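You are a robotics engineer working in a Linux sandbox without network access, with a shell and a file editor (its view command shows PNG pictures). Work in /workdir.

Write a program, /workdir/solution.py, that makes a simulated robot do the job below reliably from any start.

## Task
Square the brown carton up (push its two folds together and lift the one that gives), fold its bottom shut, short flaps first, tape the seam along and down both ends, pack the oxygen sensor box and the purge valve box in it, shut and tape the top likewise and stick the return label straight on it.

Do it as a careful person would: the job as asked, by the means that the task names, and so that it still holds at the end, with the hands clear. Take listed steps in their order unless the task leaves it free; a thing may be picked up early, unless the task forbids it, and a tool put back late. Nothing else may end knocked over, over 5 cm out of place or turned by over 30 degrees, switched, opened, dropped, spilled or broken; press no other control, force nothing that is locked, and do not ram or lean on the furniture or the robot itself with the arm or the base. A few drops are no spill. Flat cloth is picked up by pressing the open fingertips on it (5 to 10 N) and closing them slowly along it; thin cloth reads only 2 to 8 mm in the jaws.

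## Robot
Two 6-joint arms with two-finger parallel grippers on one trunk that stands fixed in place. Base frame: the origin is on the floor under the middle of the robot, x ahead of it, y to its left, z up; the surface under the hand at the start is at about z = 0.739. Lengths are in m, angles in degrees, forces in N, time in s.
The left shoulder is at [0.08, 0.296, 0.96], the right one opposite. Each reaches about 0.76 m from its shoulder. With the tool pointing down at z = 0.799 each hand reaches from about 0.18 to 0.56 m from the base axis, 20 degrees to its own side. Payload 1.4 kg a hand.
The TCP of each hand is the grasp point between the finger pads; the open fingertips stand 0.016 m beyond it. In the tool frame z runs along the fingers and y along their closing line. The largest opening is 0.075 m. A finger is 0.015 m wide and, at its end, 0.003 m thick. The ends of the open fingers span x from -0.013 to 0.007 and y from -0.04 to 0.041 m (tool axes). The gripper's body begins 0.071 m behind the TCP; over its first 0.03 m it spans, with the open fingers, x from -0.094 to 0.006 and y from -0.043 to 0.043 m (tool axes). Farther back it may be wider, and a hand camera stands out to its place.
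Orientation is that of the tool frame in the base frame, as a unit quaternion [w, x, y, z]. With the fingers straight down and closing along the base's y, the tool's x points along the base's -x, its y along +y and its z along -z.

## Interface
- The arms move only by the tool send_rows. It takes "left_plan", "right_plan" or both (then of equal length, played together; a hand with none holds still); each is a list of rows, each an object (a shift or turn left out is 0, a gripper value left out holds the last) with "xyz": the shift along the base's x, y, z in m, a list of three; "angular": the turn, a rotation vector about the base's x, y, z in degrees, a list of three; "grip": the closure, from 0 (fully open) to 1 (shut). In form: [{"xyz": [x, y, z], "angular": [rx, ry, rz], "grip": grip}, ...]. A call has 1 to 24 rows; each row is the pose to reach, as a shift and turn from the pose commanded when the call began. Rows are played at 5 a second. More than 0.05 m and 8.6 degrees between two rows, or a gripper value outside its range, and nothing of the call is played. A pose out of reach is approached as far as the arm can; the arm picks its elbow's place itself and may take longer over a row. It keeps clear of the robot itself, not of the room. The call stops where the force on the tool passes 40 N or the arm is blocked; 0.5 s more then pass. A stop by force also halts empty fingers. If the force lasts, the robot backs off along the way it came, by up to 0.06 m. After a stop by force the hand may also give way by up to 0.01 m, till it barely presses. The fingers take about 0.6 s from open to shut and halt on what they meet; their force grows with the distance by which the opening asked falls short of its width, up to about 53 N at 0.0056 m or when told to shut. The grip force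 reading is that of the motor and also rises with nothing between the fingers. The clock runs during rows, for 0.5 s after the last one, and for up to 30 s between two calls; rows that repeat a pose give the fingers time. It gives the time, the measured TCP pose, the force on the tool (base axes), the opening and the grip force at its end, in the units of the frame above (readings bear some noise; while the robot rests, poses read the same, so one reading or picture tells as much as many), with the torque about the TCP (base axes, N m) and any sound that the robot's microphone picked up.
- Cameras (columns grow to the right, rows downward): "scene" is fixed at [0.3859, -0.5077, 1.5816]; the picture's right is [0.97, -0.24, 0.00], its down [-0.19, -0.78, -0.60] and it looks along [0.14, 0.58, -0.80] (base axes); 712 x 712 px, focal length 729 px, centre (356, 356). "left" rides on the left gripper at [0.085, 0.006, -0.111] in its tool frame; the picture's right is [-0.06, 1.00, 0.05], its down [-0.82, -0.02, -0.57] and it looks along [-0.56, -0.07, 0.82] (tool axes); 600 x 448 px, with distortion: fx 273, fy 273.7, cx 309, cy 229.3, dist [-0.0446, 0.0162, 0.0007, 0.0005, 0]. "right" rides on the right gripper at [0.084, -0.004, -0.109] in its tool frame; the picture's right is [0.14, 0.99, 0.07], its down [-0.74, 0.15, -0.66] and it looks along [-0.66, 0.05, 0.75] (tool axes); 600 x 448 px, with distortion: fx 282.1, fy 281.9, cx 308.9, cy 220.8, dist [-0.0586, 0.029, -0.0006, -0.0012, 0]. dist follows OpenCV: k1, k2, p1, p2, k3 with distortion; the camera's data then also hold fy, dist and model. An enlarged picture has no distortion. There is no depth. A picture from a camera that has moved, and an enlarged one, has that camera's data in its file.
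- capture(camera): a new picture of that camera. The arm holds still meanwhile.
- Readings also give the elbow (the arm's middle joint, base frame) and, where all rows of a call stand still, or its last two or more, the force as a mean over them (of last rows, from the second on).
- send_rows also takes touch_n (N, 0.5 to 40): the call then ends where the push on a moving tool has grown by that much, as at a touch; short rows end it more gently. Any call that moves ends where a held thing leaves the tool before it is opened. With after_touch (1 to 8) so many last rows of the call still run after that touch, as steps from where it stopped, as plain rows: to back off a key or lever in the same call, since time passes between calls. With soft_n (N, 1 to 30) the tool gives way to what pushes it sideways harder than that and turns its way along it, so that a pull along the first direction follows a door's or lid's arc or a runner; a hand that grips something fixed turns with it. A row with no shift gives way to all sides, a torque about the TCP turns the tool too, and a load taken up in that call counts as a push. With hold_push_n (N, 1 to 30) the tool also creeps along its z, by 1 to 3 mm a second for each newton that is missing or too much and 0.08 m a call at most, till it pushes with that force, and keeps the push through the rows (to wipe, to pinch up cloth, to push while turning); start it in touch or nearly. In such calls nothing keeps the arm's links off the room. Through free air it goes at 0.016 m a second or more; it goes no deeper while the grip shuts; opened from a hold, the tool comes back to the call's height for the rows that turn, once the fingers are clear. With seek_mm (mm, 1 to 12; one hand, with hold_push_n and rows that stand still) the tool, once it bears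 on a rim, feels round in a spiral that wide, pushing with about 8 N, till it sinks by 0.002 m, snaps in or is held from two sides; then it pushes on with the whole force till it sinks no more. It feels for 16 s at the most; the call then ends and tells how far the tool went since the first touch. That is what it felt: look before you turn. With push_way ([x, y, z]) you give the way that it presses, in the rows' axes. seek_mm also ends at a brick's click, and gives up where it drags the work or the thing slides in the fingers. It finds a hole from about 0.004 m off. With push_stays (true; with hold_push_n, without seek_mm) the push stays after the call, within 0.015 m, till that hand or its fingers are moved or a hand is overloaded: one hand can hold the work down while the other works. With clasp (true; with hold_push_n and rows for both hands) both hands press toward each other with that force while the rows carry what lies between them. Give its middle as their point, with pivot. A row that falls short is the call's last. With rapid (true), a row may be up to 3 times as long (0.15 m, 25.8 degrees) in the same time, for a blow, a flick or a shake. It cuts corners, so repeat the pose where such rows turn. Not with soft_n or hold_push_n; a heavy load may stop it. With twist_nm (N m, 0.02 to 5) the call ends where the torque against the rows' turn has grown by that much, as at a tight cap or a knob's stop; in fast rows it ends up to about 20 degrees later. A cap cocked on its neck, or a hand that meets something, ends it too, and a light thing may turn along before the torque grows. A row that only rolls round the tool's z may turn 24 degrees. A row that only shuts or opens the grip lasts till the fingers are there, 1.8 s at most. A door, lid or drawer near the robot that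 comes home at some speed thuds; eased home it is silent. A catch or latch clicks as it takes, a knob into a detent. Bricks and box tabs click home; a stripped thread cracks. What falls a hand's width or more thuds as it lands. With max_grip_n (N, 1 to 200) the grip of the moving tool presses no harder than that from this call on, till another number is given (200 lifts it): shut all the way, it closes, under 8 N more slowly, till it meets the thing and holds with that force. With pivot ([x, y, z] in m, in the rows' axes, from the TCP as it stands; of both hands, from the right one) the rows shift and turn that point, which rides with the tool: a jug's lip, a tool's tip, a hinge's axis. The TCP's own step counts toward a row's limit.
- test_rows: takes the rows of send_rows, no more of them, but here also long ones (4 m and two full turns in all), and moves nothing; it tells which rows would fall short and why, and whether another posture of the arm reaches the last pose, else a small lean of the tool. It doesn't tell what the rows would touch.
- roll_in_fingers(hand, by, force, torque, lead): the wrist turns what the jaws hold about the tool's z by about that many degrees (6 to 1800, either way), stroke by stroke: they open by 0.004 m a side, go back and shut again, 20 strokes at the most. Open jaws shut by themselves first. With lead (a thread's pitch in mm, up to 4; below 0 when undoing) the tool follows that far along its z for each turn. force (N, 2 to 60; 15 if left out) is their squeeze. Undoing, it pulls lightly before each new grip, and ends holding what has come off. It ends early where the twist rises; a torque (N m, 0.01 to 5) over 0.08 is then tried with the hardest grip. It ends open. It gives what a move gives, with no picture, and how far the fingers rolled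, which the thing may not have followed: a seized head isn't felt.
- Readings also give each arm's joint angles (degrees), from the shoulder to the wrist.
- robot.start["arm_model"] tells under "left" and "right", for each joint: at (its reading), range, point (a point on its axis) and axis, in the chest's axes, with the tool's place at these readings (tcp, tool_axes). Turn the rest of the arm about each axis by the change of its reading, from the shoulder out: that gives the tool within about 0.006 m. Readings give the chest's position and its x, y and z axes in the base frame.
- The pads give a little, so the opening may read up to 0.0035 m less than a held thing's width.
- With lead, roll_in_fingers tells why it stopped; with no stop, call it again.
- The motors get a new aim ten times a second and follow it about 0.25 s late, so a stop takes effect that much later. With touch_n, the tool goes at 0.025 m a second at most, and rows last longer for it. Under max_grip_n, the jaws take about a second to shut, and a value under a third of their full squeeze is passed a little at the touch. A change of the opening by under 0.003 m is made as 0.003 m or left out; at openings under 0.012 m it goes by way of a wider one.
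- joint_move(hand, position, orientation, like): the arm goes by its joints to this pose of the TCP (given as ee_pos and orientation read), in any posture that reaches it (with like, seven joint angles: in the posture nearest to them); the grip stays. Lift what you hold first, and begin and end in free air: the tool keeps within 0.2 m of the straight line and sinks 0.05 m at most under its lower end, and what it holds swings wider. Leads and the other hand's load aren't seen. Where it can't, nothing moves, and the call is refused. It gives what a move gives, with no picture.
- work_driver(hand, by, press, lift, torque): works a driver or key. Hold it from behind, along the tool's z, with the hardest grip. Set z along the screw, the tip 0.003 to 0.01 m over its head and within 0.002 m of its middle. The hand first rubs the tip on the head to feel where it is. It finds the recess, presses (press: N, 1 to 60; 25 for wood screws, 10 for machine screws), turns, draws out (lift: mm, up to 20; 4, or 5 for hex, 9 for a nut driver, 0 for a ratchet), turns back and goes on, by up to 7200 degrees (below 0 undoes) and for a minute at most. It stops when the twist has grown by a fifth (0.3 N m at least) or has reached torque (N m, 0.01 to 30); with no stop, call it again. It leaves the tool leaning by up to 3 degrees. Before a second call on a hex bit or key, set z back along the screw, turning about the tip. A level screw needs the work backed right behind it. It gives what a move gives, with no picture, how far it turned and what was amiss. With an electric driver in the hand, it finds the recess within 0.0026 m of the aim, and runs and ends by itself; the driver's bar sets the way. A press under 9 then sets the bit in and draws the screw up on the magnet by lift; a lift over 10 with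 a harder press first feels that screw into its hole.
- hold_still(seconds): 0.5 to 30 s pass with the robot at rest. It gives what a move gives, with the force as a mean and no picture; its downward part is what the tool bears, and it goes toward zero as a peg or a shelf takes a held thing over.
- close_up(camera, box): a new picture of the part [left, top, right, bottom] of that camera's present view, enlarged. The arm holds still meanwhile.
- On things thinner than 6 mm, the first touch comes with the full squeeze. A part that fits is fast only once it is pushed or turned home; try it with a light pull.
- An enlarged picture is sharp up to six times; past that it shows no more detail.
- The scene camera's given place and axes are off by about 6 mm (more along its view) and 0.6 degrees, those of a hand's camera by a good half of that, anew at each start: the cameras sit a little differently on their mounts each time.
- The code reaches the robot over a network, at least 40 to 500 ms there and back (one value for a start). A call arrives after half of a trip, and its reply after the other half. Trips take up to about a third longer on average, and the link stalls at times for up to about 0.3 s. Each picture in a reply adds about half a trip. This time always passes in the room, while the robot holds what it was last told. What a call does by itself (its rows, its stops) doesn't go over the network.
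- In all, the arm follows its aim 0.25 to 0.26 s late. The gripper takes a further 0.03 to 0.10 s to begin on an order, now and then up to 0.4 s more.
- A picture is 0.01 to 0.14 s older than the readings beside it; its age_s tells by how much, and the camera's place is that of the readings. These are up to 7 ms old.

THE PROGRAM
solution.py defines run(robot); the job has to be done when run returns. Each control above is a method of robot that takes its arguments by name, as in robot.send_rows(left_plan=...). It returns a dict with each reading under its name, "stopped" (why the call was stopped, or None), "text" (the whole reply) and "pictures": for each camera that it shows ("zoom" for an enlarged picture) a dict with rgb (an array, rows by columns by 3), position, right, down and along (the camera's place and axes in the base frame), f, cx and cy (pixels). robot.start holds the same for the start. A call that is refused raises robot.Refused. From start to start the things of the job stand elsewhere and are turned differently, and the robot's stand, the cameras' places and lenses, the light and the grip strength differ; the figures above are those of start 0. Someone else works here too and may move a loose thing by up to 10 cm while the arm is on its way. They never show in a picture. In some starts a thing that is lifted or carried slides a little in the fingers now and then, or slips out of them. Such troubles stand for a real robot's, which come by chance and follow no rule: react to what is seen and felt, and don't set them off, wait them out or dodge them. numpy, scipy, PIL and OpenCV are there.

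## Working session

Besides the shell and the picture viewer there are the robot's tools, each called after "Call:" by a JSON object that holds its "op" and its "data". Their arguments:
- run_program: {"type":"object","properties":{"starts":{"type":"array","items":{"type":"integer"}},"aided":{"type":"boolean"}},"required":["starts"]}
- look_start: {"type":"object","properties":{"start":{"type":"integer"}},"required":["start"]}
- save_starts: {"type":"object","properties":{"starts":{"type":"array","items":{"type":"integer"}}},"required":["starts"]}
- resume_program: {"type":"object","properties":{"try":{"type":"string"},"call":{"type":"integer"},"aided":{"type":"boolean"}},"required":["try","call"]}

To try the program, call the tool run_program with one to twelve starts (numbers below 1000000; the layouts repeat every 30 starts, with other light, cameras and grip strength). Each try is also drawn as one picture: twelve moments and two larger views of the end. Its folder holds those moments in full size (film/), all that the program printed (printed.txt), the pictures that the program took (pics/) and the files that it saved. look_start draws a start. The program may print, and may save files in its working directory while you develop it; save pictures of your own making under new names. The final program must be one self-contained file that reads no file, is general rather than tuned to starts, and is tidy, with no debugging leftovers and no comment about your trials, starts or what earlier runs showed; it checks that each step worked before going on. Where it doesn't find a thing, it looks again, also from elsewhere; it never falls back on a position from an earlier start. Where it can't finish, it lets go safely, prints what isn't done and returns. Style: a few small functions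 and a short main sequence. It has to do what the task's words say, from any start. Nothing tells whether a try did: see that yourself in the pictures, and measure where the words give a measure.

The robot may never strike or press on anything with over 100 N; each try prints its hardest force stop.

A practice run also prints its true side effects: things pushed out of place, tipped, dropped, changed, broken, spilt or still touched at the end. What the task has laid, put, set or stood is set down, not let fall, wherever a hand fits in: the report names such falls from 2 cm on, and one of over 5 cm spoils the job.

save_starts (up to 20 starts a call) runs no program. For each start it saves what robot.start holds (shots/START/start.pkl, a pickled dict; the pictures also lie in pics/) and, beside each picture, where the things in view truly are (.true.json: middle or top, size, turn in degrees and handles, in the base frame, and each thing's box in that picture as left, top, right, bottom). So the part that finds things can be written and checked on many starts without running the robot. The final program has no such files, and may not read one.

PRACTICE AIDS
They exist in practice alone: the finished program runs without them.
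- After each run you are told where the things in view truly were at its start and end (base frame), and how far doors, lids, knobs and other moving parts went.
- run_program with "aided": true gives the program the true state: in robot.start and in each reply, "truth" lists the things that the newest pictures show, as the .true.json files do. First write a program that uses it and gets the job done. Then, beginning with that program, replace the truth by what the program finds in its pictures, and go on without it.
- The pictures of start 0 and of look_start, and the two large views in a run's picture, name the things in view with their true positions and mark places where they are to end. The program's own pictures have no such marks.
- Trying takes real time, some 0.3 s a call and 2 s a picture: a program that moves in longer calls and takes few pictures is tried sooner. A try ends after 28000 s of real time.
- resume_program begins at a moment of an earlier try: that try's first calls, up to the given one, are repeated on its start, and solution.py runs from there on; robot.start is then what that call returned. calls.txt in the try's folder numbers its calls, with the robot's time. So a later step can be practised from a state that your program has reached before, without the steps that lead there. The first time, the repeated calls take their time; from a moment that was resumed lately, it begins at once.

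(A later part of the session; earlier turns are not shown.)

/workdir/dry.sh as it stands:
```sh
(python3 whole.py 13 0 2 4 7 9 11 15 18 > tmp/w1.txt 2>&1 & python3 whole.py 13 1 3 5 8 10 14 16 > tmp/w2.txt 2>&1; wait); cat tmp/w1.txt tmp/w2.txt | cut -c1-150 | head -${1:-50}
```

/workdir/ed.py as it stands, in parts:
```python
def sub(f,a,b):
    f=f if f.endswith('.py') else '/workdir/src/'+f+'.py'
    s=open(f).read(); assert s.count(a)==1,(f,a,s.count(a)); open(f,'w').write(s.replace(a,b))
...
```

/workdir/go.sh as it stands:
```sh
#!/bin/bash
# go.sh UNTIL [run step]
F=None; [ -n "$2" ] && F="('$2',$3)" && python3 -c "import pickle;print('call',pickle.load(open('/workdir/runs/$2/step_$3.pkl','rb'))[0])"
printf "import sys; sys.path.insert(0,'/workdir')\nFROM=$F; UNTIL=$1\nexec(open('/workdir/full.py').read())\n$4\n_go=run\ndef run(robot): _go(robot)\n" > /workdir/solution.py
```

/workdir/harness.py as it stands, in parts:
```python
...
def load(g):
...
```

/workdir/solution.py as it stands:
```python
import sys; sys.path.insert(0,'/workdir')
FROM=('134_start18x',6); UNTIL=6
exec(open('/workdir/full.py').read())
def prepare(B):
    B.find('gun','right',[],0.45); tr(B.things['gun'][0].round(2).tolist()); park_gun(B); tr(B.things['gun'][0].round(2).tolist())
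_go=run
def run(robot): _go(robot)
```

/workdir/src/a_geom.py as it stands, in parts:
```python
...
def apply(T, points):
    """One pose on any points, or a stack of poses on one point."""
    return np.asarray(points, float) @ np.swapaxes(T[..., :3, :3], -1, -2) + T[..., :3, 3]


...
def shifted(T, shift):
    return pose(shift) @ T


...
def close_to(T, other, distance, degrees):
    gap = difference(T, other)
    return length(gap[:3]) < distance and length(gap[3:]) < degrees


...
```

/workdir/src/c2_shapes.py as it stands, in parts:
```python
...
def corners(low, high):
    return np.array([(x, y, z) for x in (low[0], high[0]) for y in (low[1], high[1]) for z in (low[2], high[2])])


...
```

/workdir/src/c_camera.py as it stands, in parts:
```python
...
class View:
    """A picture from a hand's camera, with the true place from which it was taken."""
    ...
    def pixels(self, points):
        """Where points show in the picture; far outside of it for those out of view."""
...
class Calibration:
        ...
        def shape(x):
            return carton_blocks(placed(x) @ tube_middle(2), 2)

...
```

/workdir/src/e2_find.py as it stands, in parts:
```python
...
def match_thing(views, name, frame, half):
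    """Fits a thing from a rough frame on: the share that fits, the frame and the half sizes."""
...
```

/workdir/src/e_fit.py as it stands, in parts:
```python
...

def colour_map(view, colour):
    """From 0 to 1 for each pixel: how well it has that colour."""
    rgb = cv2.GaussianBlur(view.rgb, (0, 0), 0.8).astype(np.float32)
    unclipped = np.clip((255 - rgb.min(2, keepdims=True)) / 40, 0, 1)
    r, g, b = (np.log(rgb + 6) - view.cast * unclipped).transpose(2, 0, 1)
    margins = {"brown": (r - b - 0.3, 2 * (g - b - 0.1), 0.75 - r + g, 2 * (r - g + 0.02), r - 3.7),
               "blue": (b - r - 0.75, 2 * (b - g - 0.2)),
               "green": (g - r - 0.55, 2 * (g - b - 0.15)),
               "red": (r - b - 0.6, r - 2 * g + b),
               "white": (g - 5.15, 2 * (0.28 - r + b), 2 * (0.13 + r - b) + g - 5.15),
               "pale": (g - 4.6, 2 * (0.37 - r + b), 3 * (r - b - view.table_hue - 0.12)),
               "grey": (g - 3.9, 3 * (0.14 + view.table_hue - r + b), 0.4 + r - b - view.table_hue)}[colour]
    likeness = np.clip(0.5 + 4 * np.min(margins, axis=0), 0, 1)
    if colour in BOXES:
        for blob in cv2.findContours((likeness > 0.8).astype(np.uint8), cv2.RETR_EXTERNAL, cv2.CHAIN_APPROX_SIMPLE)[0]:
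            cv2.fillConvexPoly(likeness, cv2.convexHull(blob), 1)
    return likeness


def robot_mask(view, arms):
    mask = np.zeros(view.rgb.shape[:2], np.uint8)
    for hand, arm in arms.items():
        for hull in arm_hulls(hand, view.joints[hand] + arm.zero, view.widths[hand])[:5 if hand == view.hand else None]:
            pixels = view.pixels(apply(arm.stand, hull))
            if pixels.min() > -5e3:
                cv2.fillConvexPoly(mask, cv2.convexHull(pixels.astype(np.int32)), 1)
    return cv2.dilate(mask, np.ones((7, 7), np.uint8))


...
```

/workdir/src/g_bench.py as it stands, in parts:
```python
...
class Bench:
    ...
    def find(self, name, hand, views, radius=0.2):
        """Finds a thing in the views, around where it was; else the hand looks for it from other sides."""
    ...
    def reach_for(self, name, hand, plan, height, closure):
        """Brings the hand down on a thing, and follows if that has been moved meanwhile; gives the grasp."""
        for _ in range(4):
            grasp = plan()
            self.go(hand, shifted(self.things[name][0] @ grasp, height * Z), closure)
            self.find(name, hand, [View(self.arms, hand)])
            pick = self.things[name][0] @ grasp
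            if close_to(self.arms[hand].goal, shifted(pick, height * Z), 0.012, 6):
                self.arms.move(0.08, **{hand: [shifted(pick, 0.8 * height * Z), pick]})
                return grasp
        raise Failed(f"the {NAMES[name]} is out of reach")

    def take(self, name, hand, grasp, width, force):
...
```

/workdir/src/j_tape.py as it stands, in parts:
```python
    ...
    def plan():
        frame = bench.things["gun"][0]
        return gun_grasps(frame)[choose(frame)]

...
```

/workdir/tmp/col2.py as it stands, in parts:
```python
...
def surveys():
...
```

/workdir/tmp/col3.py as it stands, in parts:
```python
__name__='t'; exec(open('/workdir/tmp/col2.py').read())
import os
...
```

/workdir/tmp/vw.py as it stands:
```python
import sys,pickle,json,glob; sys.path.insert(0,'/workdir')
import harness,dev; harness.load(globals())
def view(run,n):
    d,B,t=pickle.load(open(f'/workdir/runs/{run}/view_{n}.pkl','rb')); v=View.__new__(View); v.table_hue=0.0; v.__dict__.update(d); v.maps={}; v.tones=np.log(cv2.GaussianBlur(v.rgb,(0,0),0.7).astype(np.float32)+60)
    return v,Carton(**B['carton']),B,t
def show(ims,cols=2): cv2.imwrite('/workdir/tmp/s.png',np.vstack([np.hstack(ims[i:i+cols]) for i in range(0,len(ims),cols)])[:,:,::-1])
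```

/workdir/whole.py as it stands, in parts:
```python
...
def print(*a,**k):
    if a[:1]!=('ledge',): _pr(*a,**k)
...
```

```bash
cd /workdir && cat > tmp/b17.py <<'EOF'
__name__='t'; exec(open('/workdir/tmp/vw.py').read())
import os,re
# close views of boxes: those before a 'found' line
cases=[]
for d in sorted(glob.glob('/workdir/runs/1*/')):
    run=d.split('/')[-2]
    if not os.path.exists(d+'trace.txt'): continue
    for m in re.finditer(r'\[(\d+)\] found (blue|green) (\S+)',open(d+'trace.txt').read()):
        if os.path.exists(d+f'view_{m[1]}.pkl') and int(m[1])>24: cases.append((run,int(m[1]),m[2]))
cases+= [('130_start16',n,'blue') for n in (368,373,377)]
pickle.dump(cases,open('/workdir/tmp/boxcases.pkl','wb'))
for run,n,k in cases:
    v,C,B,t=view(run,n); fr,half=B['things'][k]
    s,f,h=match_thing([v],k,fr,half)
    m=np.zeros(v.rgb.shape[:2],np.uint8); cv2.fillConvexPoly(m,cv2.convexHull(v.pixels(apply(f,corners(-h,h))).astype(np.int32)),1)
    inner=(cv2.erode(m,np.ones((7,7)))>0)&(v.hidden==0); ring=(cv2.dilate(m,np.ones((41,41)))-cv2.dilate(m,np.ones((9,9)))>0)&(v.hidden==0)
    r,g,b=(np.log(cv2.GaussianBlur(v.rgb,(0,0),0.8).astype(np.float32)+6)-v.cast).transpose(2,0,1)
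    a1,a2=(b-r,b-g) if k=='blue' else (g-r,g-b)
    inner&=a1>0.6
    if k=='blue' and inner.any(): print(run,n,k,'%.2f'%s,'box',np.percentile(a1[inner],(5,50)).round(2),np.percentile(a2[inner],(5,50)).round(2),np.percentile(b[inner],(2,50)).round(1),'ring',np.percentile(a1[ring],(50,98)).round(2),np.percentile(a2[ring],(50,98)).round(2))
EOF
python3 tmp/b17.py
```

```text
100_start4 320 blue 0.91 box [1.5  1.88] [0.7  0.77] [4.6 5.1] ring [0.17 0.27] [0.09 0.13]
100_start4 331 blue 0.91 box [1.41 1.76] [0.68 0.74] [4.7 5.1] ring [-1.09  0.59] [-0.82 -0.38]
101_start1 26 blue 0.80 box [1.76 2.15] [0.73 0.76] [5.  5.1] ring [0.27 0.46] [0.18 0.26]
101_start1 392 blue 0.88 box [1.8  2.15] [0.7  0.77] [4.6 5. ] ring [0.27 0.42] [0.19 0.27]
101_start1 404 blue 0.90 box [1.8  2.15] [0.71 0.76] [4.7 4.9] ring [-1.44  1.15] [-1.13 -0.29]
101_start2 367 blue 0.89 box [1.66 1.99] [0.72 0.78] [4.6 5.1] ring [0.29 0.38] [0.15 0.21]
101_start2 378 blue 0.87 box [1.59 2.28] [0.74 0.8 ] [4.5 4.8] ring [-1.39  1.04] [-1.06 -0.2 ]
101_start3 26 blue 0.88 box [1.37 1.61] [0.57 0.59] [4.9 5.1] ring [0.19 0.24] [0.12 0.15]
101_start5 26 blue 0.81 box [1.8  2.32] [0.78 0.82] [5.  5.1] ring [0.26 0.31] [0.12 0.14]
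101_start5 318 blue 0.89 box [1.79 2.07] [0.75 0.81] [4.5 5.2] ring [0.26 0.35] [0.12 0.16]
101_start5 329 blue 0.90 box [1.68 2.21] [0.75 0.82] [4.7 5.1] ring [-1.25  1.44] [-0.94 -0.18]
109_start0 376 blue 0.90 box [1.4  1.67] [0.62 0.67] [4.3 5. ] ring [0.14 0.2 ] [0.04 0.08]
109_start0 387 blue 0.90 box [1.69 2.02] [0.67 0.7 ] [3.9 4.8] ring [-1.25  0.75] [-0.96 -0.34]
109_start1 26 blue 0.00 box [0.68 1.65] [0.44 0.72] [4.5 4.9] ring [0.25 2.03] [0.16 0.76]
109_start1 28 blue 0.78 box [1.65 1.99] [0.72 0.75] [5.  5.2] ring [0.27 0.36] [0.18 0.23]
109_start1 409 blue 0.86 box [1.66 2.02] [0.68 0.76] [4.7 5.2] ring [0.25 0.33] [0.17 0.22]
109_start1 421 blue 0.83 box [1.01 2.13] [0.6  0.77] [4.  4.8] ring [-1.5   0.98] [-1.19 -0.34]
109_start12 26 blue 0.84 box [1.94 2.31] [0.72 0.74] [5.  5.2] ring [0.4  0.56] [0.14 0.18]
109_start12 376 blue 0.69 box [1.76 2.42] [0.64 0.74] [5.  5.2] ring [0.41 0.7 ] [0.14 0.2 ]
109_start12 388 blue 0.86 box [1.15 2.43] [0.6  0.74] [3.9 5. ] ring [-1.46  1.19] [-1.14 -0.24]
109_start2 439 blue 0.91 box [1.64 2.09] [0.73 0.79] [4.4 5. ] ring [0.3  0.38] [0.16 0.21]
109_start2 451 blue 0.83 box [1.26 2.24] [0.69 0.8 ] [4.1 4.9] ring [-1.41  1.15] [-1.07 -0.27]
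109_start6 37 blue 0.81 box [1.43 1.8 ] [0.51 0.61] [4.8 5.2] ring [0.09 0.14] [-0.03 -0.01]
109_start6 452 blue 0.85 box [1.65 1.95] [0.57 0.62] [4.3 4.9] ring [0.07 0.13] [-0.04 -0.01]
109_start6 464 blue 0.79 box [1.62 1.99] [0.58 0.63] [4.5 4.8] ring [-1.2   1.12] [-0.91 -0.55]
118_start2 351 blue 0.91 box [1.68 2.09] [0.73 0.78] [4.4 5. ] ring [0.29 0.36] [0.15 0.2 ]
118_start2 363 blue 0.91 box [1.16 2.2 ] [0.66 0.78] [3.9 4.9] ring [-1.44  1.11] [-1.1  -0.23]
118_start3 342 blue 0.00 box [0.75 1.79] [0.39 0.59] [4.  4.4] ring [0.18 2.07] [0.11 0.62]
118_start3 344 blue 0.84 box [1.38 1.58] [0.54 0.59] [4.3 5. ] ring [0.17 0.21] [0.11 0.14]
118_start3 356 blue 0.71 box [1.4  1.69] [0.56 0.58] [4.7 4.9] ring [-1.25  0.58] [-0.97 -0.61]
118_start4 26 blue 0.87 box [1.42 1.67] [0.69 0.73] [5.  5.3] ring [0.16 0.21] [0.07 0.11]
118_start4 397 blue 0.91 box [1.61 1.96] [0.71 0.77] [4.5 5.1] ring [0.16 0.31] [0.08 0.13]
118_start4 409 blue 0.72 box [1.49 1.87] [0.69 0.75] [4.4 5. ] ring [-1.22  0.83] [-0.95 -0.13]
118_start5 26 blue 0.86 box [1.79 2.31] [0.77 0.81] [5.  5.1] ring [0.24 0.29] [0.11 0.13]
118_start5 454 blue 0.84 box [1.77 2.06] [0.74 0.79] [4.6 5.2] ring [0.24 0.34] [0.11 0.15]
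118_start5 466 blue 0.90 box [1.24 2.26] [0.68 0.8 ] [4.2 4.9] ring [-1.4  1.4] [-1.06 -0.19]
118_start7 26 blue 0.90 box [1.3  1.59] [0.54 0.63] [4.7 5. ] ring [0.16 0.21] [0.07 0.1 ]
118_start7 44 blue 0.90 box [1.32 1.52] [0.59 0.62] [4.4 5.1] ring [0.15 0.18] [0.06 0.08]
118_start7 52 blue 0.90 box [1.34 1.68] [0.54 0.64] [4.7 5. ] ring [0.16 0.22] [0.07 0.11]
119_start10 37 blue 0.91 box [1.57 1.92] [0.6  0.67] [4.6 5.1] ring [0.21 0.74] [0.09 0.38]
119_start10 354 blue 0.87 box [1.51 1.91] [0.58 0.67] [4.6 5.1] ring [0.19 0.41] [0.09 0.19]
119_start10 366 blue 0.79 box [1.6  1.89] [0.65 0.68] [4.7 4.9] ring [-1.29  0.94] [-0.99 -0.28]
119_start11 26 blue 0.90 box [1.44 1.71] [0.57 0.59] [4.7 4.9] ring [0.2  0.29] [0.12 0.19]
119_start2 533 blue 0.91 box [1.65 2.06] [0.73 0.79] [4.5 5. ] ring [0.29 0.36] [0.15 0.2 ]
119_start2 544 blue 0.91 box [1.84 2.29] [0.77 0.8 ] [4.6 4.8] ring [-1.38  1.02] [-1.05 -0.29]
119_start3 365 blue 0.76 box [1.44 1.6 ] [0.56 0.59] [4.2 5. ] ring [0.19 0.31] [0.12 0.19]
119_start3 377 blue 0.84 box [0.97 1.7 ] [0.49 0.59] [3.8 4.8] ring [-1.32  0.46] [-1.02 -0.53]
119_start7 26 blue 0.90 box [1.31 1.58] [0.53 0.62] [4.7 5. ] ring [0.15 0.2 ] [0.06 0.1 ]
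119_start7 347 blue 0.90 box [1.35 1.65] [0.56 0.63] [4.4 5. ] ring [0.15 0.19] [0.06 0.08]
119_start7 359 blue 0.82 box [0.88 1.75] [0.47 0.64] [3.7 4.8] ring [-1.35  0.63] [-1.   -0.38]
119_start8 330 blue 0.89 box [1.43 1.89] [0.58 0.67] [4.6 5.2] ring [0.24 0.8 ] [0.14 0.5 ]
119_start8 342 blue 0.89 box [1.22 1.9 ] [0.59 0.67] [4. 5.] ring [-1.31  0.69] [-1.01 -0.52]
119_start9 37 blue 0.84 box [1.95 2.19] [0.81 0.85] [5.  5.2] ring [0.3  0.41] [0.13 0.15]
119_start9 355 blue 0.85 box [1.73 2.2 ] [0.78 0.85] [4.6 5.1] ring [0.28 0.46] [0.13 0.16]
119_start9 367 blue 0.89 box [1.84 2.24] [0.8  0.85] [4.7 5. ] ring [-1.36  1.15] [-1.05 -0.31]
122_start9 380 blue 0.89 box [1.92 2.27] [0.81 0.85] [4.9 5.2] ring [0.31 0.57] [0.13 0.16]
122_start9 393 blue 0.91 box [1.81 2.17] [0.8  0.84] [4.5 5.1] ring [-1.24 -0.16] [-0.97 -0.44]
125_start1 26 blue 0.82 box [1.56 2.03] [0.66 0.76] [4.8 5.1] ring [0.27 0.55] [0.18 0.32]
125_start11 26 blue 0.90 box [1.37 1.7 ] [0.55 0.59] [4.6 4.9] ring [0.19 0.28] [0.12 0.18]
125_start11 361 blue 0.90 box [1.5 1.7] [0.57 0.59] [4.7 4.9] ring [0.21 0.48] [0.14 0.26]
125_start11 373 blue 0.90 box [1.12 1.51] [0.51 0.58] [4.3 5. ] ring [-0.92 -0.59] [-0.69 -0.42]
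125_start12 26 blue 0.80 box [1.95 2.3 ] [0.72 0.74] [5.  5.2] ring [0.4  0.55] [0.14 0.18]
125_start12 356 blue 0.69 box [1.87 2.5 ] [0.71 0.75] [5.  5.2] ring [0.41 0.86] [0.15 0.23]
125_start12 367 blue 0.90 box [2.01 2.39] [0.71 0.74] [4.9 5.1] ring [-1.25 -0.78] [-0.9  -0.46]
125_start14 37 blue 0.91 box [1.79 2.  ] [0.82 0.85] [5.  5.3] ring [0.28 0.46] [0.14 0.21]
125_start14 358 blue 0.91 box [1.66 1.95] [0.79 0.83] [5.1 5.3] ring [0.27 0.41] [0.13 0.19]
125_start14 369 blue 0.91 box [1.13 1.93] [0.71 0.84] [4.1 5.1] ring [-1.21 -0.63] [-0.91 -0.41]
125_start6 37 blue 0.81 box [1.43 1.79] [0.51 0.62] [4.7 5.2] ring [0.1  0.15] [-0.02  0.  ]
125_start6 374 blue 0.81 box [1.66 1.93] [0.59 0.63] [4.5 5. ] ring [0.07 0.13] [-0.03 -0.  ]
125_start6 386 blue 0.89 box [1.58 1.89] [0.58 0.62] [4.2 5. ] ring [-1.05 -0.66] [-0.78 -0.44]
130_start1 26 blue 0.82 box [1.69 2.16] [0.73 0.77] [4.9 5.1] ring [0.27 0.55] [0.19 0.28]
130_start1 366 blue 0.82 box [1.69 1.97] [0.73 0.75] [4.9 5.3] ring [0.25 0.33] [0.18 0.23]
130_start1 379 blue 0.90 box [1.73 2.09] [0.73 0.76] [4.5 5.1] ring [-1.2   0.08] [-0.94 -0.32]
130_start13 355 blue 0.83 box [1.66 1.87] [0.74 0.77] [4.5 5.3] ring [0.32 0.45] [0.18 0.24]
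130_start13 368 blue 0.89 box [1.72 1.97] [0.73 0.76] [4.3 5.1] ring [-1.27 -0.64] [-0.97 -0.49]
130_start15 28 blue 0.03 box [0.91 1.47] [0.55 0.77] [4.4 5. ] ring [0.15 1.95] [0.08 0.87]
130_start15 30 blue 0.76 box [1.25 1.48] [0.68 0.78] [4.4 4.9] ring [0.15 0.28] [0.08 0.13]
130_start15 46 blue 0.88 box [0.83 1.3 ] [0.58 0.74] [4.6 5.1] ring [0.14 0.68] [0.08 0.4 ]
130_start15 53 blue 0.73 box [1.23 1.48] [0.67 0.78] [4.5 5. ] ring [0.15 0.28] [0.08 0.13]
130_start15 398 blue 0.90 box [1.22 1.41] [0.72 0.77] [4.6 5.1] ring [0.13 0.23] [0.07 0.11]
130_start15 411 blue 0.86 box [1.25 1.43] [0.71 0.76] [4.8 4.9] ring [-0.98 -0.54] [-0.73 -0.34]
130_start16 371 blue 0.72 box [1.65 1.94] [0.8  0.84] [4.5 5.3] ring [0.36 0.51] [0.25 0.36]
130_start16 375 blue 0.83 box [1.66 1.93] [0.8  0.84] [4.4 5.3] ring [0.37 0.51] [0.25 0.35]
130_start16 379 blue 0.83 box [1.67 1.94] [0.8  0.85] [4.4 5.2] ring [0.37 0.5 ] [0.25 0.34]
130_start16 384 blue 0.77 box [1.69 1.95] [0.81 0.84] [4.4 5.3] ring [0.36 0.53] [0.25 0.36]
130_start16 398 blue 0.49 box [1.8  2.35] [0.81 0.88] [5.  5.2] ring [0.41 0.77] [0.29 0.5 ]
130_start16 410 blue 0.89 box [1.66 1.88] [0.8  0.84] [5.1 5.2] ring [-1.21 -0.63] [-0.89 -0.41]
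130_start17 26 blue 0.82 box [1.44 1.71] [0.57 0.64] [4.9 5.3] ring [0.2  0.38] [0.15 0.27]
130_start18 338 blue 0.89 box [1.59 1.78] [0.63 0.65] [4.5 5.2] ring [0.14 0.17] [0.02 0.04]
130_start18 351 blue 0.87 box [1.56 1.86] [0.63 0.66] [5.  5.1] ring [-0.99 -0.58] [-0.69 -0.36]
130_start19 26 blue 0.85 box [1.68 1.93] [0.83 0.86] [5.1 5.3] ring [0.28 0.35] [0.18 0.23]
130_start19 353 blue 0.83 box [1.65 1.83] [0.83 0.85] [4.6 5.4] ring [0.27 0.35] [0.17 0.22]
130_start19 365 blue 0.87 box [1.07 1.94] [0.7  0.87] [4.2 5.2] ring [-1.17 -0.77] [-0.87 -0.48]
130_start16 368 blue 0.49 box [1.81 2.36] [0.81 0.88] [4.9 5.1] ring [0.42 0.79] [0.29 0.51]
130_start16 373 blue 0.47 box [1.37 2.36] [0.72 0.88] [4.4 5. ] ring [0.41 0.75] [0.29 0.49]
130_start16 377 blue 0.45 box [1.71 2.37] [0.79 0.89] [4.7 5. ] ring [0.42 0.77] [0.29 0.5 ]
```

```bash
cd /workdir && cat > tmp/b18.py <<'EOF'
__name__='t'; exec(open('/workdir/tmp/col2.py').read())
import inspect
src=open('/workdir/src/e_fit.py').read(); src=src[src.index('def colour_map'):src.index('def robot_mask')]
cases=[(view(r,n),r,n,k) for r,n,k in pickle.load(open('/workdir/tmp/boxcases.pkl','rb')) if k=='blue']
S=list(surveys())
for th in ('0.75','0.9','1.0','1.1'):
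    exec(src.replace('b - r - 0.75','b - r - '+th))
    out=[]
    for (v,C,B,t),r,n,k in cases:
        v.maps={}; s=match_thing([v],k,*B['things'][k])[0]
        if s>0.1: out.append((round(s,2),r[4:],n))
    o2=[]
    for s,vs,B in S:
        for v in vs: v.maps={}
        o2.append((round(match_thing(vs,'blue',*B['things']['blue'])[0],2),s))
    print(th,len(out),np.mean([o[0] for o in out]).round(3),[tuple(map(str,o)) for o in sorted(out)[:4]],np.mean([o[0] for o in o2]).round(3),[(float(a),b) for a,b in sorted(o2)[:3]])
EOF
python3 tmp/b18.py
```

```text
0.75 93 0.838 [('0.45', 'start16', '377'), ('0.47', 'start16', '373'), ('0.49', 'start16', '368'), ('0.49', 'start16', '398')] 0.914 [(0.82, 15), (0.85, 18), (0.86, 8)]
0.9 93 0.853 [('0.64', 'start16', '368'), ('0.64', 'start16', '377'), ('0.64', 'start16', '398'), ('0.66', 'start16', '373')] 0.908 [(0.77, 15), (0.83, 18), (0.87, 8)]
1.0 93 0.856 [('0.68', 'start15', '53'), ('0.68', 'start16', '377'), ('0.7', 'start4', '409'), ('0.71', 'start15', '30')] 0.9 [(0.75, 15), (0.77, 18), (0.85, 11)]
1.1 93 0.85 [('0.65', 'start15', '411'), ('0.67', 'start15', '46'), ('0.68', 'start15', '53'), ('0.7', 'start4', '409')] 0.893 [(0.72, 15), (0.77, 18), (0.82, 11)]
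```

```bash
cd /workdir && cat ed.py && python3 - <<'EOF'
from ed import *
sub('e_fit','b - r - 0.75','b - r - 0.95')
sub('g_bench','''            grasp = plan()
            self.go(hand, shifted(self.things[name][0] @ grasp, height * Z), closure)
            self.find(name, hand, [View(self.arms, hand)])
            pick = self.things[name][0] @ grasp
            if close_to(self.arms[hand].goal, shifted(pick, height * Z), 0.012, 6):
''','''            grasp = plan()
            above = shifted(self.things[name][0] @ grasp, height * Z)
            self.go(hand, above, closure)
            self.find(name, hand, [View(self.arms, hand)])
            pick = self.things[name][0] @ grasp
            if close_to(above, shifted(pick, height * Z), 0.012, 6):
                if not close_to(self.arms[hand].goal, above, 0.005, 2):
                    self.go(hand, above)
''')
EOF
cat src/j_tape.py
```

```text
def sub(f,a,b):
    f=f if f.endswith('.py') else '/workdir/src/'+f+'.py'
    s=open(f).read(); assert s.count(a)==1,(f,a,s.count(a)); open(f,'w').write(s.replace(a,b))
def put(f,name,new):
    """replaces a top-level function or class, or a method (name with 4 blanks before it)"""
    import re
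    f='/workdir/src/'+f+'.py'; s=open(f).read(); ind=name[:len(name)-len(name.lstrip())]
    m=re.search(r'^%s(def|class) %s\b.*?(?=\n\n+ {0,%d}[^\s]|\Z)'%(ind,name.strip(),len(ind)),s,re.S|re.M); assert m,name
    open(f,'w').write((s[:m.start()]+new.strip('\n')+s[m.end():]).rstrip('\n')+'\n')


# -------------------------------------------------------------------- taping

HANDLE, ROLLER, ROLLER_RADIUS = -0.0175 * Y, vec(0.1425, -0.051, 0), 0.012
GUN_BALLS = np.array([(0.04 + 0.026 * cosd(a), 0.009 + 0.026 * sind(a), 0, 0.032) for a in range(0, 360, 60)]
                     + [(x, -0.0175, 0, 0.02) for x in (-0.135, -0.1, -0.065)]
                     + [(0.105, -0.03, 0, 0.028), (0.1425, -0.051, 0.014, 0.013), (0.1425, -0.051, -0.014, 0.013)])
HUB, HUB_RADII = vec(0.0377, 0.0074, 0.0215), vec(0.0366, 0.0534)


def gun_grasp(along, lean, camera_way):
    """A pose of the hand on the gun's handle, with its camera toward the roller (1) or away from it (-1)."""
    return fingertip(HANDLE + (along, 0, -0.016), rot(Y, -lean) @ aim(-Z, camera_way * X))


def gun_grasps(frame):
    """Ways to take the gun from the side that is up; the first one is that for taping."""
    side_up = np.eye(4) if np.all(frame[..., 2, 2] > 0) else pose(2 * HANDLE - 0.025 * X, rot(X, 180))
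    return [side_up @ gun_grasp(*way) for way in ((-0.032, 5.7, 1), (-0.048, 31, -1), (-0.055, -20, 1), (-0.068, 6, -1))]


def gun_risks(bench, frame):
    """For each of the grasps: 0 where the hand can take the gun so."""
    blocks = bench.blocks(without=["gun"])
    return np.array([sum(risk("right", shifted(frame @ grasp, up * Z), blocks, None, 0.05) for up in (0, 0.07))
                     for grasp in gun_grasps(frame)])


def true_grasp(view, grasp):
    """How the hand holds the gun, going by the dark ring round its hub and by the rim of its tape roll."""
    spokes = HUB + (rot(Z, np.arange(0, 360, 5)) @ X)[:, None] * np.arange(0.01, 0.085, 0.00025)[:, None]
    x, rows = np.zeros(4), np.arange(len(spokes))

    def gun(x):
        return view.tool @ pose(x[:3], rot(Y, x[3])) @ inv(grasp)

    def misses(x):
        eye = pose(-HUB) @ inv(gun(x)) @ view.frame
        rays = view.bearings(marks) @ eye[:3, :3].T
        return 3000 * (length(eye[:3, 3] - rays * eye[2, 3] / rays[:, 2:]).reshape(-1, 2) - HUB_RADII).ravel()

    for _ in range(4):
        pixels = view.pixels(apply(gun(x), spokes))
        tones = sample(view.tones, pixels, np.nan)
        darkness = np.nan_to_num(np.minimum(tones[:, :-16], tones[:, 16:]) - tones[:, 8:-8])[..., 0]
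        ring, change = darkness.argmax(1), np.nan_to_num(length(tones[:, 11:-5] - tones[:, 5:-11]))
        rim = (change * (abs(np.arange(change.shape[1]) - ring[:, None] - 65) < 20)).argmax(1)
        marks = np.stack([pixels[rows, ring + 8], pixels[rows, rim + 8]], 1)[darkness.max(1) > 0.4 * darkness.max()]
        x = fit(misses, np.zeros(4), (0.01, 0.003, 0.01, 10), (10, 3, 1), x)
    if np.sum(abs(misses(x)) < 2) < 25:
        raise Failed("the tape gun has turned in the hand")
    return inv(gun(x)) @ view.tool


def hold_gun(bench, grasp):
    bench.loads["right"] = "gun", grasp
    bench.arms["right"].carry(4.4, apply(inv(grasp), 0.02 * X), apply(inv(grasp), ROLLER),
                              np.c_[apply(inv(grasp), GUN_BALLS[:, :3]), GUN_BALLS[:, 3]])


def take_gun(bench, choose):
    """`choose` tells the number of the grasp for the frame in which the gun lies."""
    def plan():
        frame = bench.things["gun"][0]
        return gun_grasps(frame)[choose(frame)]

    grasp = bench.reach_for("gun", "right", plan, 0.07, 0.2)
    bench.homes.setdefault("gun", bench.things["gun"][0])
    bench.take("gun", "right", grasp, 0.022, 200)
    hold_gun(bench, grasp)
    bench.arms.move(0.1, right=shifted(bench.arms["right"].goal, 0.04 * Z))


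def put_gun(bench, place):
    grasp = bench.loads["right"][1]
    bench.go("right", shifted(place @ grasp, 0.05 * Z))
    if grasp[0, 0] > 0 > grasp[2, 2]:
        with suppress(Failed):
            grasp = true_grasp(View(bench.arms, "right"), grasp)
    bench.arms.move(0.06, right=[shifted(place @ grasp, 0.03 * Z), place @ grasp])
    bench.release("right", place, 0.052)
    bench.arms.move(right=shifted(place @ grasp, 0.07 * Z))


def move_gun(bench, place):
    take_gun(bench, lambda frame: np.argmin(gun_risks(bench, frame) + gun_risks(bench, place) + (0, 0, 0.3, 0.3)))
    put_gun(bench, place)


def gun_place(bench, headings, awkward):
    return free_place(bench, "gun", 0.035, (0.25, -0.78, min(headings)), (0.55, -0.42, max(headings)), awkward)


def drag_gun(bench):
    """Draws the gun, with a fingertip on its hub, to where the hand can take it."""
    arms, frame = bench.arms, bench.things["gun"][0]
    shift = gun_place(bench, [heading(frame[:3, 0])], lambda T: gun_risks(bench, T).min(0))[:3, 3] - frame[:3, 3]
    points = [apply(frame, 0.02 * X) + GUN[2] * Z + share * shift for share in (0, 0.5, 1)]
    path = plan_stroke("right", points, [(bench.blocks(without=["gun"]),)] * 3, lambda T, k: 1 + T[:, 2, 2], 25)
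    bench.go("right", shifted(path[0], 0.03 * Z), 1)
    arms.move(0.05, right=path[0])
    arms.press(right=-10 * Z)
    arms.move(0.06, 20, push=dict(right=-10 * Z), right=path)
    bench.things["gun"] = shifted(frame, shift), GUN
    bench.withdraw("right")
    bench.find("gun", "right", [], 0.4)


def flip_gun(bench):
    """Lifts the gun loosely by its handle, so that it swings down, and lays it on its other side."""
    over, blocks = turned(X, 180), bench.blocks(without=["gun"])
    stops = ((-0.1, 0, 0), (-0.05, 0.16, 0), (-0.06, 0.25, 25), (-0.06, 0.25, 55),
             (0, 0.2, 45), (0.06, 0.12, 25), (0.1, 0.04, 0), (0.1, 0, 0))
    grasps = [over @ pose(-2 * HANDLE + height * Z) @ gun_grasp(along, -lean, -1) for along, height, lean in stops]
    move_gun(bench, gun_place(bench, (-180, 180), lambda T: sum(risk("right", T @ over @ grasp, blocks) for grasp in grasps)) @ over)
    bench.take("gun", "right", bench.reach_for("gun", "right", lambda: grasps[0], 0.07, 0.2), 0.022, 12)
    path = [bench.things["gun"][0] @ grasp for grasp in grasps]
    bench.arms.move(0.08, 30, right=path)
    bench.release("right", bench.things["gun"][0] @ turned(Y, 180), 0.052)
    bench.arms.move(right=shifted(path[-1], 0.07 * Z))
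    bench.find("gun", "right", [])


def right_gun(bench):
    """Sees to it that a gun that has fallen lies within reach and on its right side."""
    for _ in range(4):
        frame = bench.things["gun"][0]
        if gun_risks(bench, frame).min() > (4 if bench.homes else 40):
            drag_gun(bench)
        elif frame[2, 2] < 0:
            flip_gun(bench)
        else:
            return
    raise Failed("the tape gun does not lie so that it can be used")


def park_gun(bench):
    """Sees to it that the gun lies out of the carton's way, and so that the hand can take it for taping."""
    right_gun(bench)
    frame = bench.things["gun"][0]
    if gun_risks(bench, frame)[0] + crowding(bench, "gun", frame, 0.02) > 0.7:
        move_gun(bench, gun_place(bench, (0, 100), lambda T: (1, 1, 0.2, 0.2) @ gun_risks(bench, T)))


def return_gun(bench):
    right_gun(bench)
    if not close_to(bench.things["gun"][0], bench.homes["gun"], 0.015, 8):
        move_gun(bench, bench.homes["gun"])
    bench.find("gun", "right", [])
    if not close_to(bench.things["gun"][0], bench.homes["gun"], 0.025, 12):
        raise Failed("the tape gun is not back in its place")


def hold_beside_seam(bench, strokes):
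    """Presses the carton down with the left hand, out of the way of the right one at these poses."""
    arms, face = bench.arms, bench.carton.face()
    blocks, (middles, radii) = bench.blocks(), bench.balls("right", *strokes)
    passing = middles, radii + 0.03 * (middles[:, 2] > face[2, 3] + 0.12)

    def hold(x):
        return fingertip(apply(face, vec(x[..., 0], x[..., 1], 0.002)), leaning(*x[..., 2:].T))

    x = search(lambda x: risk("left", hold(x), blocks, passing) + 0.3 * hold(x)[:, 2, 2],
               (-0.092, 0.05, -40, -70, -120), (0, 0.068, 50, 0, 60))
    arms.move(left=arms["left"].goal)
    arms.move(grips=dict(left=1), left=arms["left"].goal @ pose(-0.03 * Z))
    bench.go("left", shifted(hold(x), 0.02 * Z))
    arms.move(0.05, left=hold(x))
    arms.press(left=-22 * Z)


def tape_seam(bench):
    """Rolls the tape up the right end, along the seam and down the left end, and cuts it there."""
    arms, face, end, stray = bench.arms, bench.carton.face(), LONG / 2 + BOARD + ROLLER_RADIUS, np.zeros(3)

    def gun(along, up, raised):
        return face @ pose((along, 0, up) - stray, rot(X, 90) @ rot(Z, -raised)) @ pose(-ROLLER) @ bench.loads["right"][1]

    def roll(push_along, push_up, *places):
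        arms.move(0.05, push=dict(right=face[:3, :3] @ (push_along, 0, push_up)),
                  right=[gun(*place) for place in places] or [arms["right"].goal] * 2)
        stray[1] = 0.6 * stray[1] + 0.6 * (apply(inv(face), arms["right"].tip())[1] + 0.003)
        return "rip" in arms.reply.get("heard", "")

    bench.go("right", gun(end + 0.025, -0.05, 100))
    hold_gun(bench, true_grasp(View(arms, "right"), bench.loads["right"][1]))
    roll(0, 0, (end + 0.015, -0.05, 100))
    begun = any([roll(0, 0, (end, -0.05, 100)), roll(-7, 0)]) or roll(-8.5, 0)
    if not (roll(-7.5, 0.6, (end, -0.008, 100)) or begun):
        raise Failed("the tape does not take")
    slid = end - apply(inv(face), arms["right"].tip())[0]
    if slid > 0.007:
        bench.carton = bench.carton.moved(bench.carton.frame @ pose(-1.2 * slid * X))
        face = bench.carton.face()
    roll(-1, 0.3)
    roll(-0.3, 0, (end - 0.002, 0.004, 95), (end - 0.012, 0.014, 90), (end - 0.024, 0.014, 85))
    if not any([roll(0, -8), roll(-0.5, -8, (0.06, ROLLER_RADIUS, 80))]):
        raise Failed("the tape does not take on the seam")
    seam = (0, ROLLER_RADIUS, 80), (-0.06, ROLLER_RADIUS, 78), (0.024 - end, ROLLER_RADIUS, 75)
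    corner = (0.01 - end, ROLLER_RADIUS, 55), (-0.002 - end, 0.002, 40), (-end, -0.012, 35)
    tail, cut = (-end, -0.05, 35), (-end, -0.047, 58)
    hold_beside_seam(bench, [gun(*place) for place in (*seam, *corner, tail, cut)])
    for place in seam:
        roll(-0.5, -8, place)
    roll(0, -0.5)
    roll(0, 0, *corner)
    roll(7, 0)
    roll(7, -0.5, tail)
    roll(3.5, 0, cut)
    roll(0, 0, (-end - 0.025, -0.047, 50))
    bench.withdraw("left")
    roll(0, 0, (-end - 0.03, 0.04, 50))


def seam_is_taped(bench):
    """Looks from both ends, and then from above, for a strip that is redder than the card beside it, or shines."""
    face, downs = bench.carton.face(), (-0.015, -0.025, -0.035)
    spots = np.array([(x, 0, 0) for x in np.linspace(-0.11, 0.11, 12)]
                     + [(end * (LONG / 2 + BOARD), 0, z) for end in (-1, 1) for z in downs])
    points = apply(face, spots[:, None] + vec(0, (-0.008, 0, 0.008, -0.05, -0.04, 0.04, 0.05), 0))
    taped = np.zeros(len(spots), bool)
    for along, steep in ((0.12, 0.7), (0, 2.5)):
        for hand, side in SIDE.items():
            view = bench.look(hand, apply(face, (-along * side, 0, -0.03)), face[:3, :3] @ (-side, 0, steep), 0.25)
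            pixels = view.pixels(points)
            tones = np.log(sample(cv2.GaussianBlur(view.rgb, (0, 0), 1.5), pixels) + 6.0)
            red, green, blue = (np.median(tones[:, :3], 1) - np.median(tones[:, 3:], 1)).T
            shown = (sample(view.hidden, pixels[:, 1], 1) == 0) & (side * spots[:, 0] < LONG / 2)
            taped |= shown & ((red - green > 0.06) | (blue > 0.15))
        if taped.all():
            return True
    return False


def shut_and_tape(bench):
    park_gun(bench)
    fold_long_flaps(bench)
    take_gun(bench, lambda frame: 0)
    tape_seam(bench)
    put_gun(bench, bench.things["gun"][0])
    bench.see_carton()
    if not (bench.carton.is_shut() and seam_is_taped(bench)):
        raise Failed("the seam is not taped from end to end")
    bench.carton = bench.carton.folded(range(4), 90)
```

```bash
cd /workdir && ./dry.sh 60
```

```text
0 #0 #1; free_place 1.0 #2 #3 #4 #5 #6 #7 #8 #9 #10 #11 #12 28s 471 calls
2 #0 #1; way<reach_for right 22/23 spare 0 1.6 #2 #3 #4 #5 #6 #7 #8 #9 #10 #11 #12 35s 486 calls
4 #0 #1; free_place 1.1 #2 #3 #4 #5 #6 #7 #8 #9 #10 #11 #12 31s 476 calls
7 choose_spot 1.2 #0 #1; free_place 1.2 #2 #3 #4 #5 #6 #7 #8 #9 #10 #11 #12 31s 477 calls
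9 choose_spot 1.6 #0 #1; free_place 1.9 #2 #3 #4 #5 #6 #7 #8 #9 #10 #11 #12 30s 486 calls
11 choose_spot 3.2; choose_spot 1.1; choose_spot 9.0; choose_spot 1.7 #0; free_place 7.1 #1 #2 #3 #4; plan_crease [ 0.47 -0.46 -0.04] 1.5 #5 #6 #7; pl
15 #0 #1 #2 #3 #4 #5 #6 #7 #8 #9 #10 #11 #12 30s 470 calls
18 #0 #1 #2 #3 #4 #5 #6 #7 #8 #9 #10 #11 #12 28s 465 calls
1 choose_spot 6.1 #0 #1 #2 #3 #4 #5 #6 #7 #8 #9 #10 #11 #12 32s 486 calls
3 choose_spot 2.6 #0 #1 #2 #3 #4 #5 #6 #7 #8 #9 #10 #11 #12 28s 463 calls
5 #0 #1 #2 #3 #4 #5 #6 #7 #8 #9 #10 #11 #12 28s 470 calls
8 choose_spot 3.3 #0 #1; way<reach_for right 21/22 spare 1 1.5; way<put_gun right 0/9 spare 2 1.2 #2 #3 #4 #5 #6 #7 #8 #9 #10 #11 #12 34s 477 calls
10 choose_spot 1.9 #0 #1 #2 #3 #4 #5 #6 #7 #8 #9 #10 #11 #12 29s 478 calls
14 choose_spot 3.3 #0 #1 #2 #3 #4 #5 #6 #7 #8 #9 #10 #11 #12 31s 479 calls
16 #0 #1 #2 #3 #4; plan_crease [-0.32 0.94 0.02] 1.7 #5 #6 #7 #8 #9 #10 #11 #12 28s 474 calls
```

```bash
cd /workdir && ./go.sh 13
```

```text
(no output)
```

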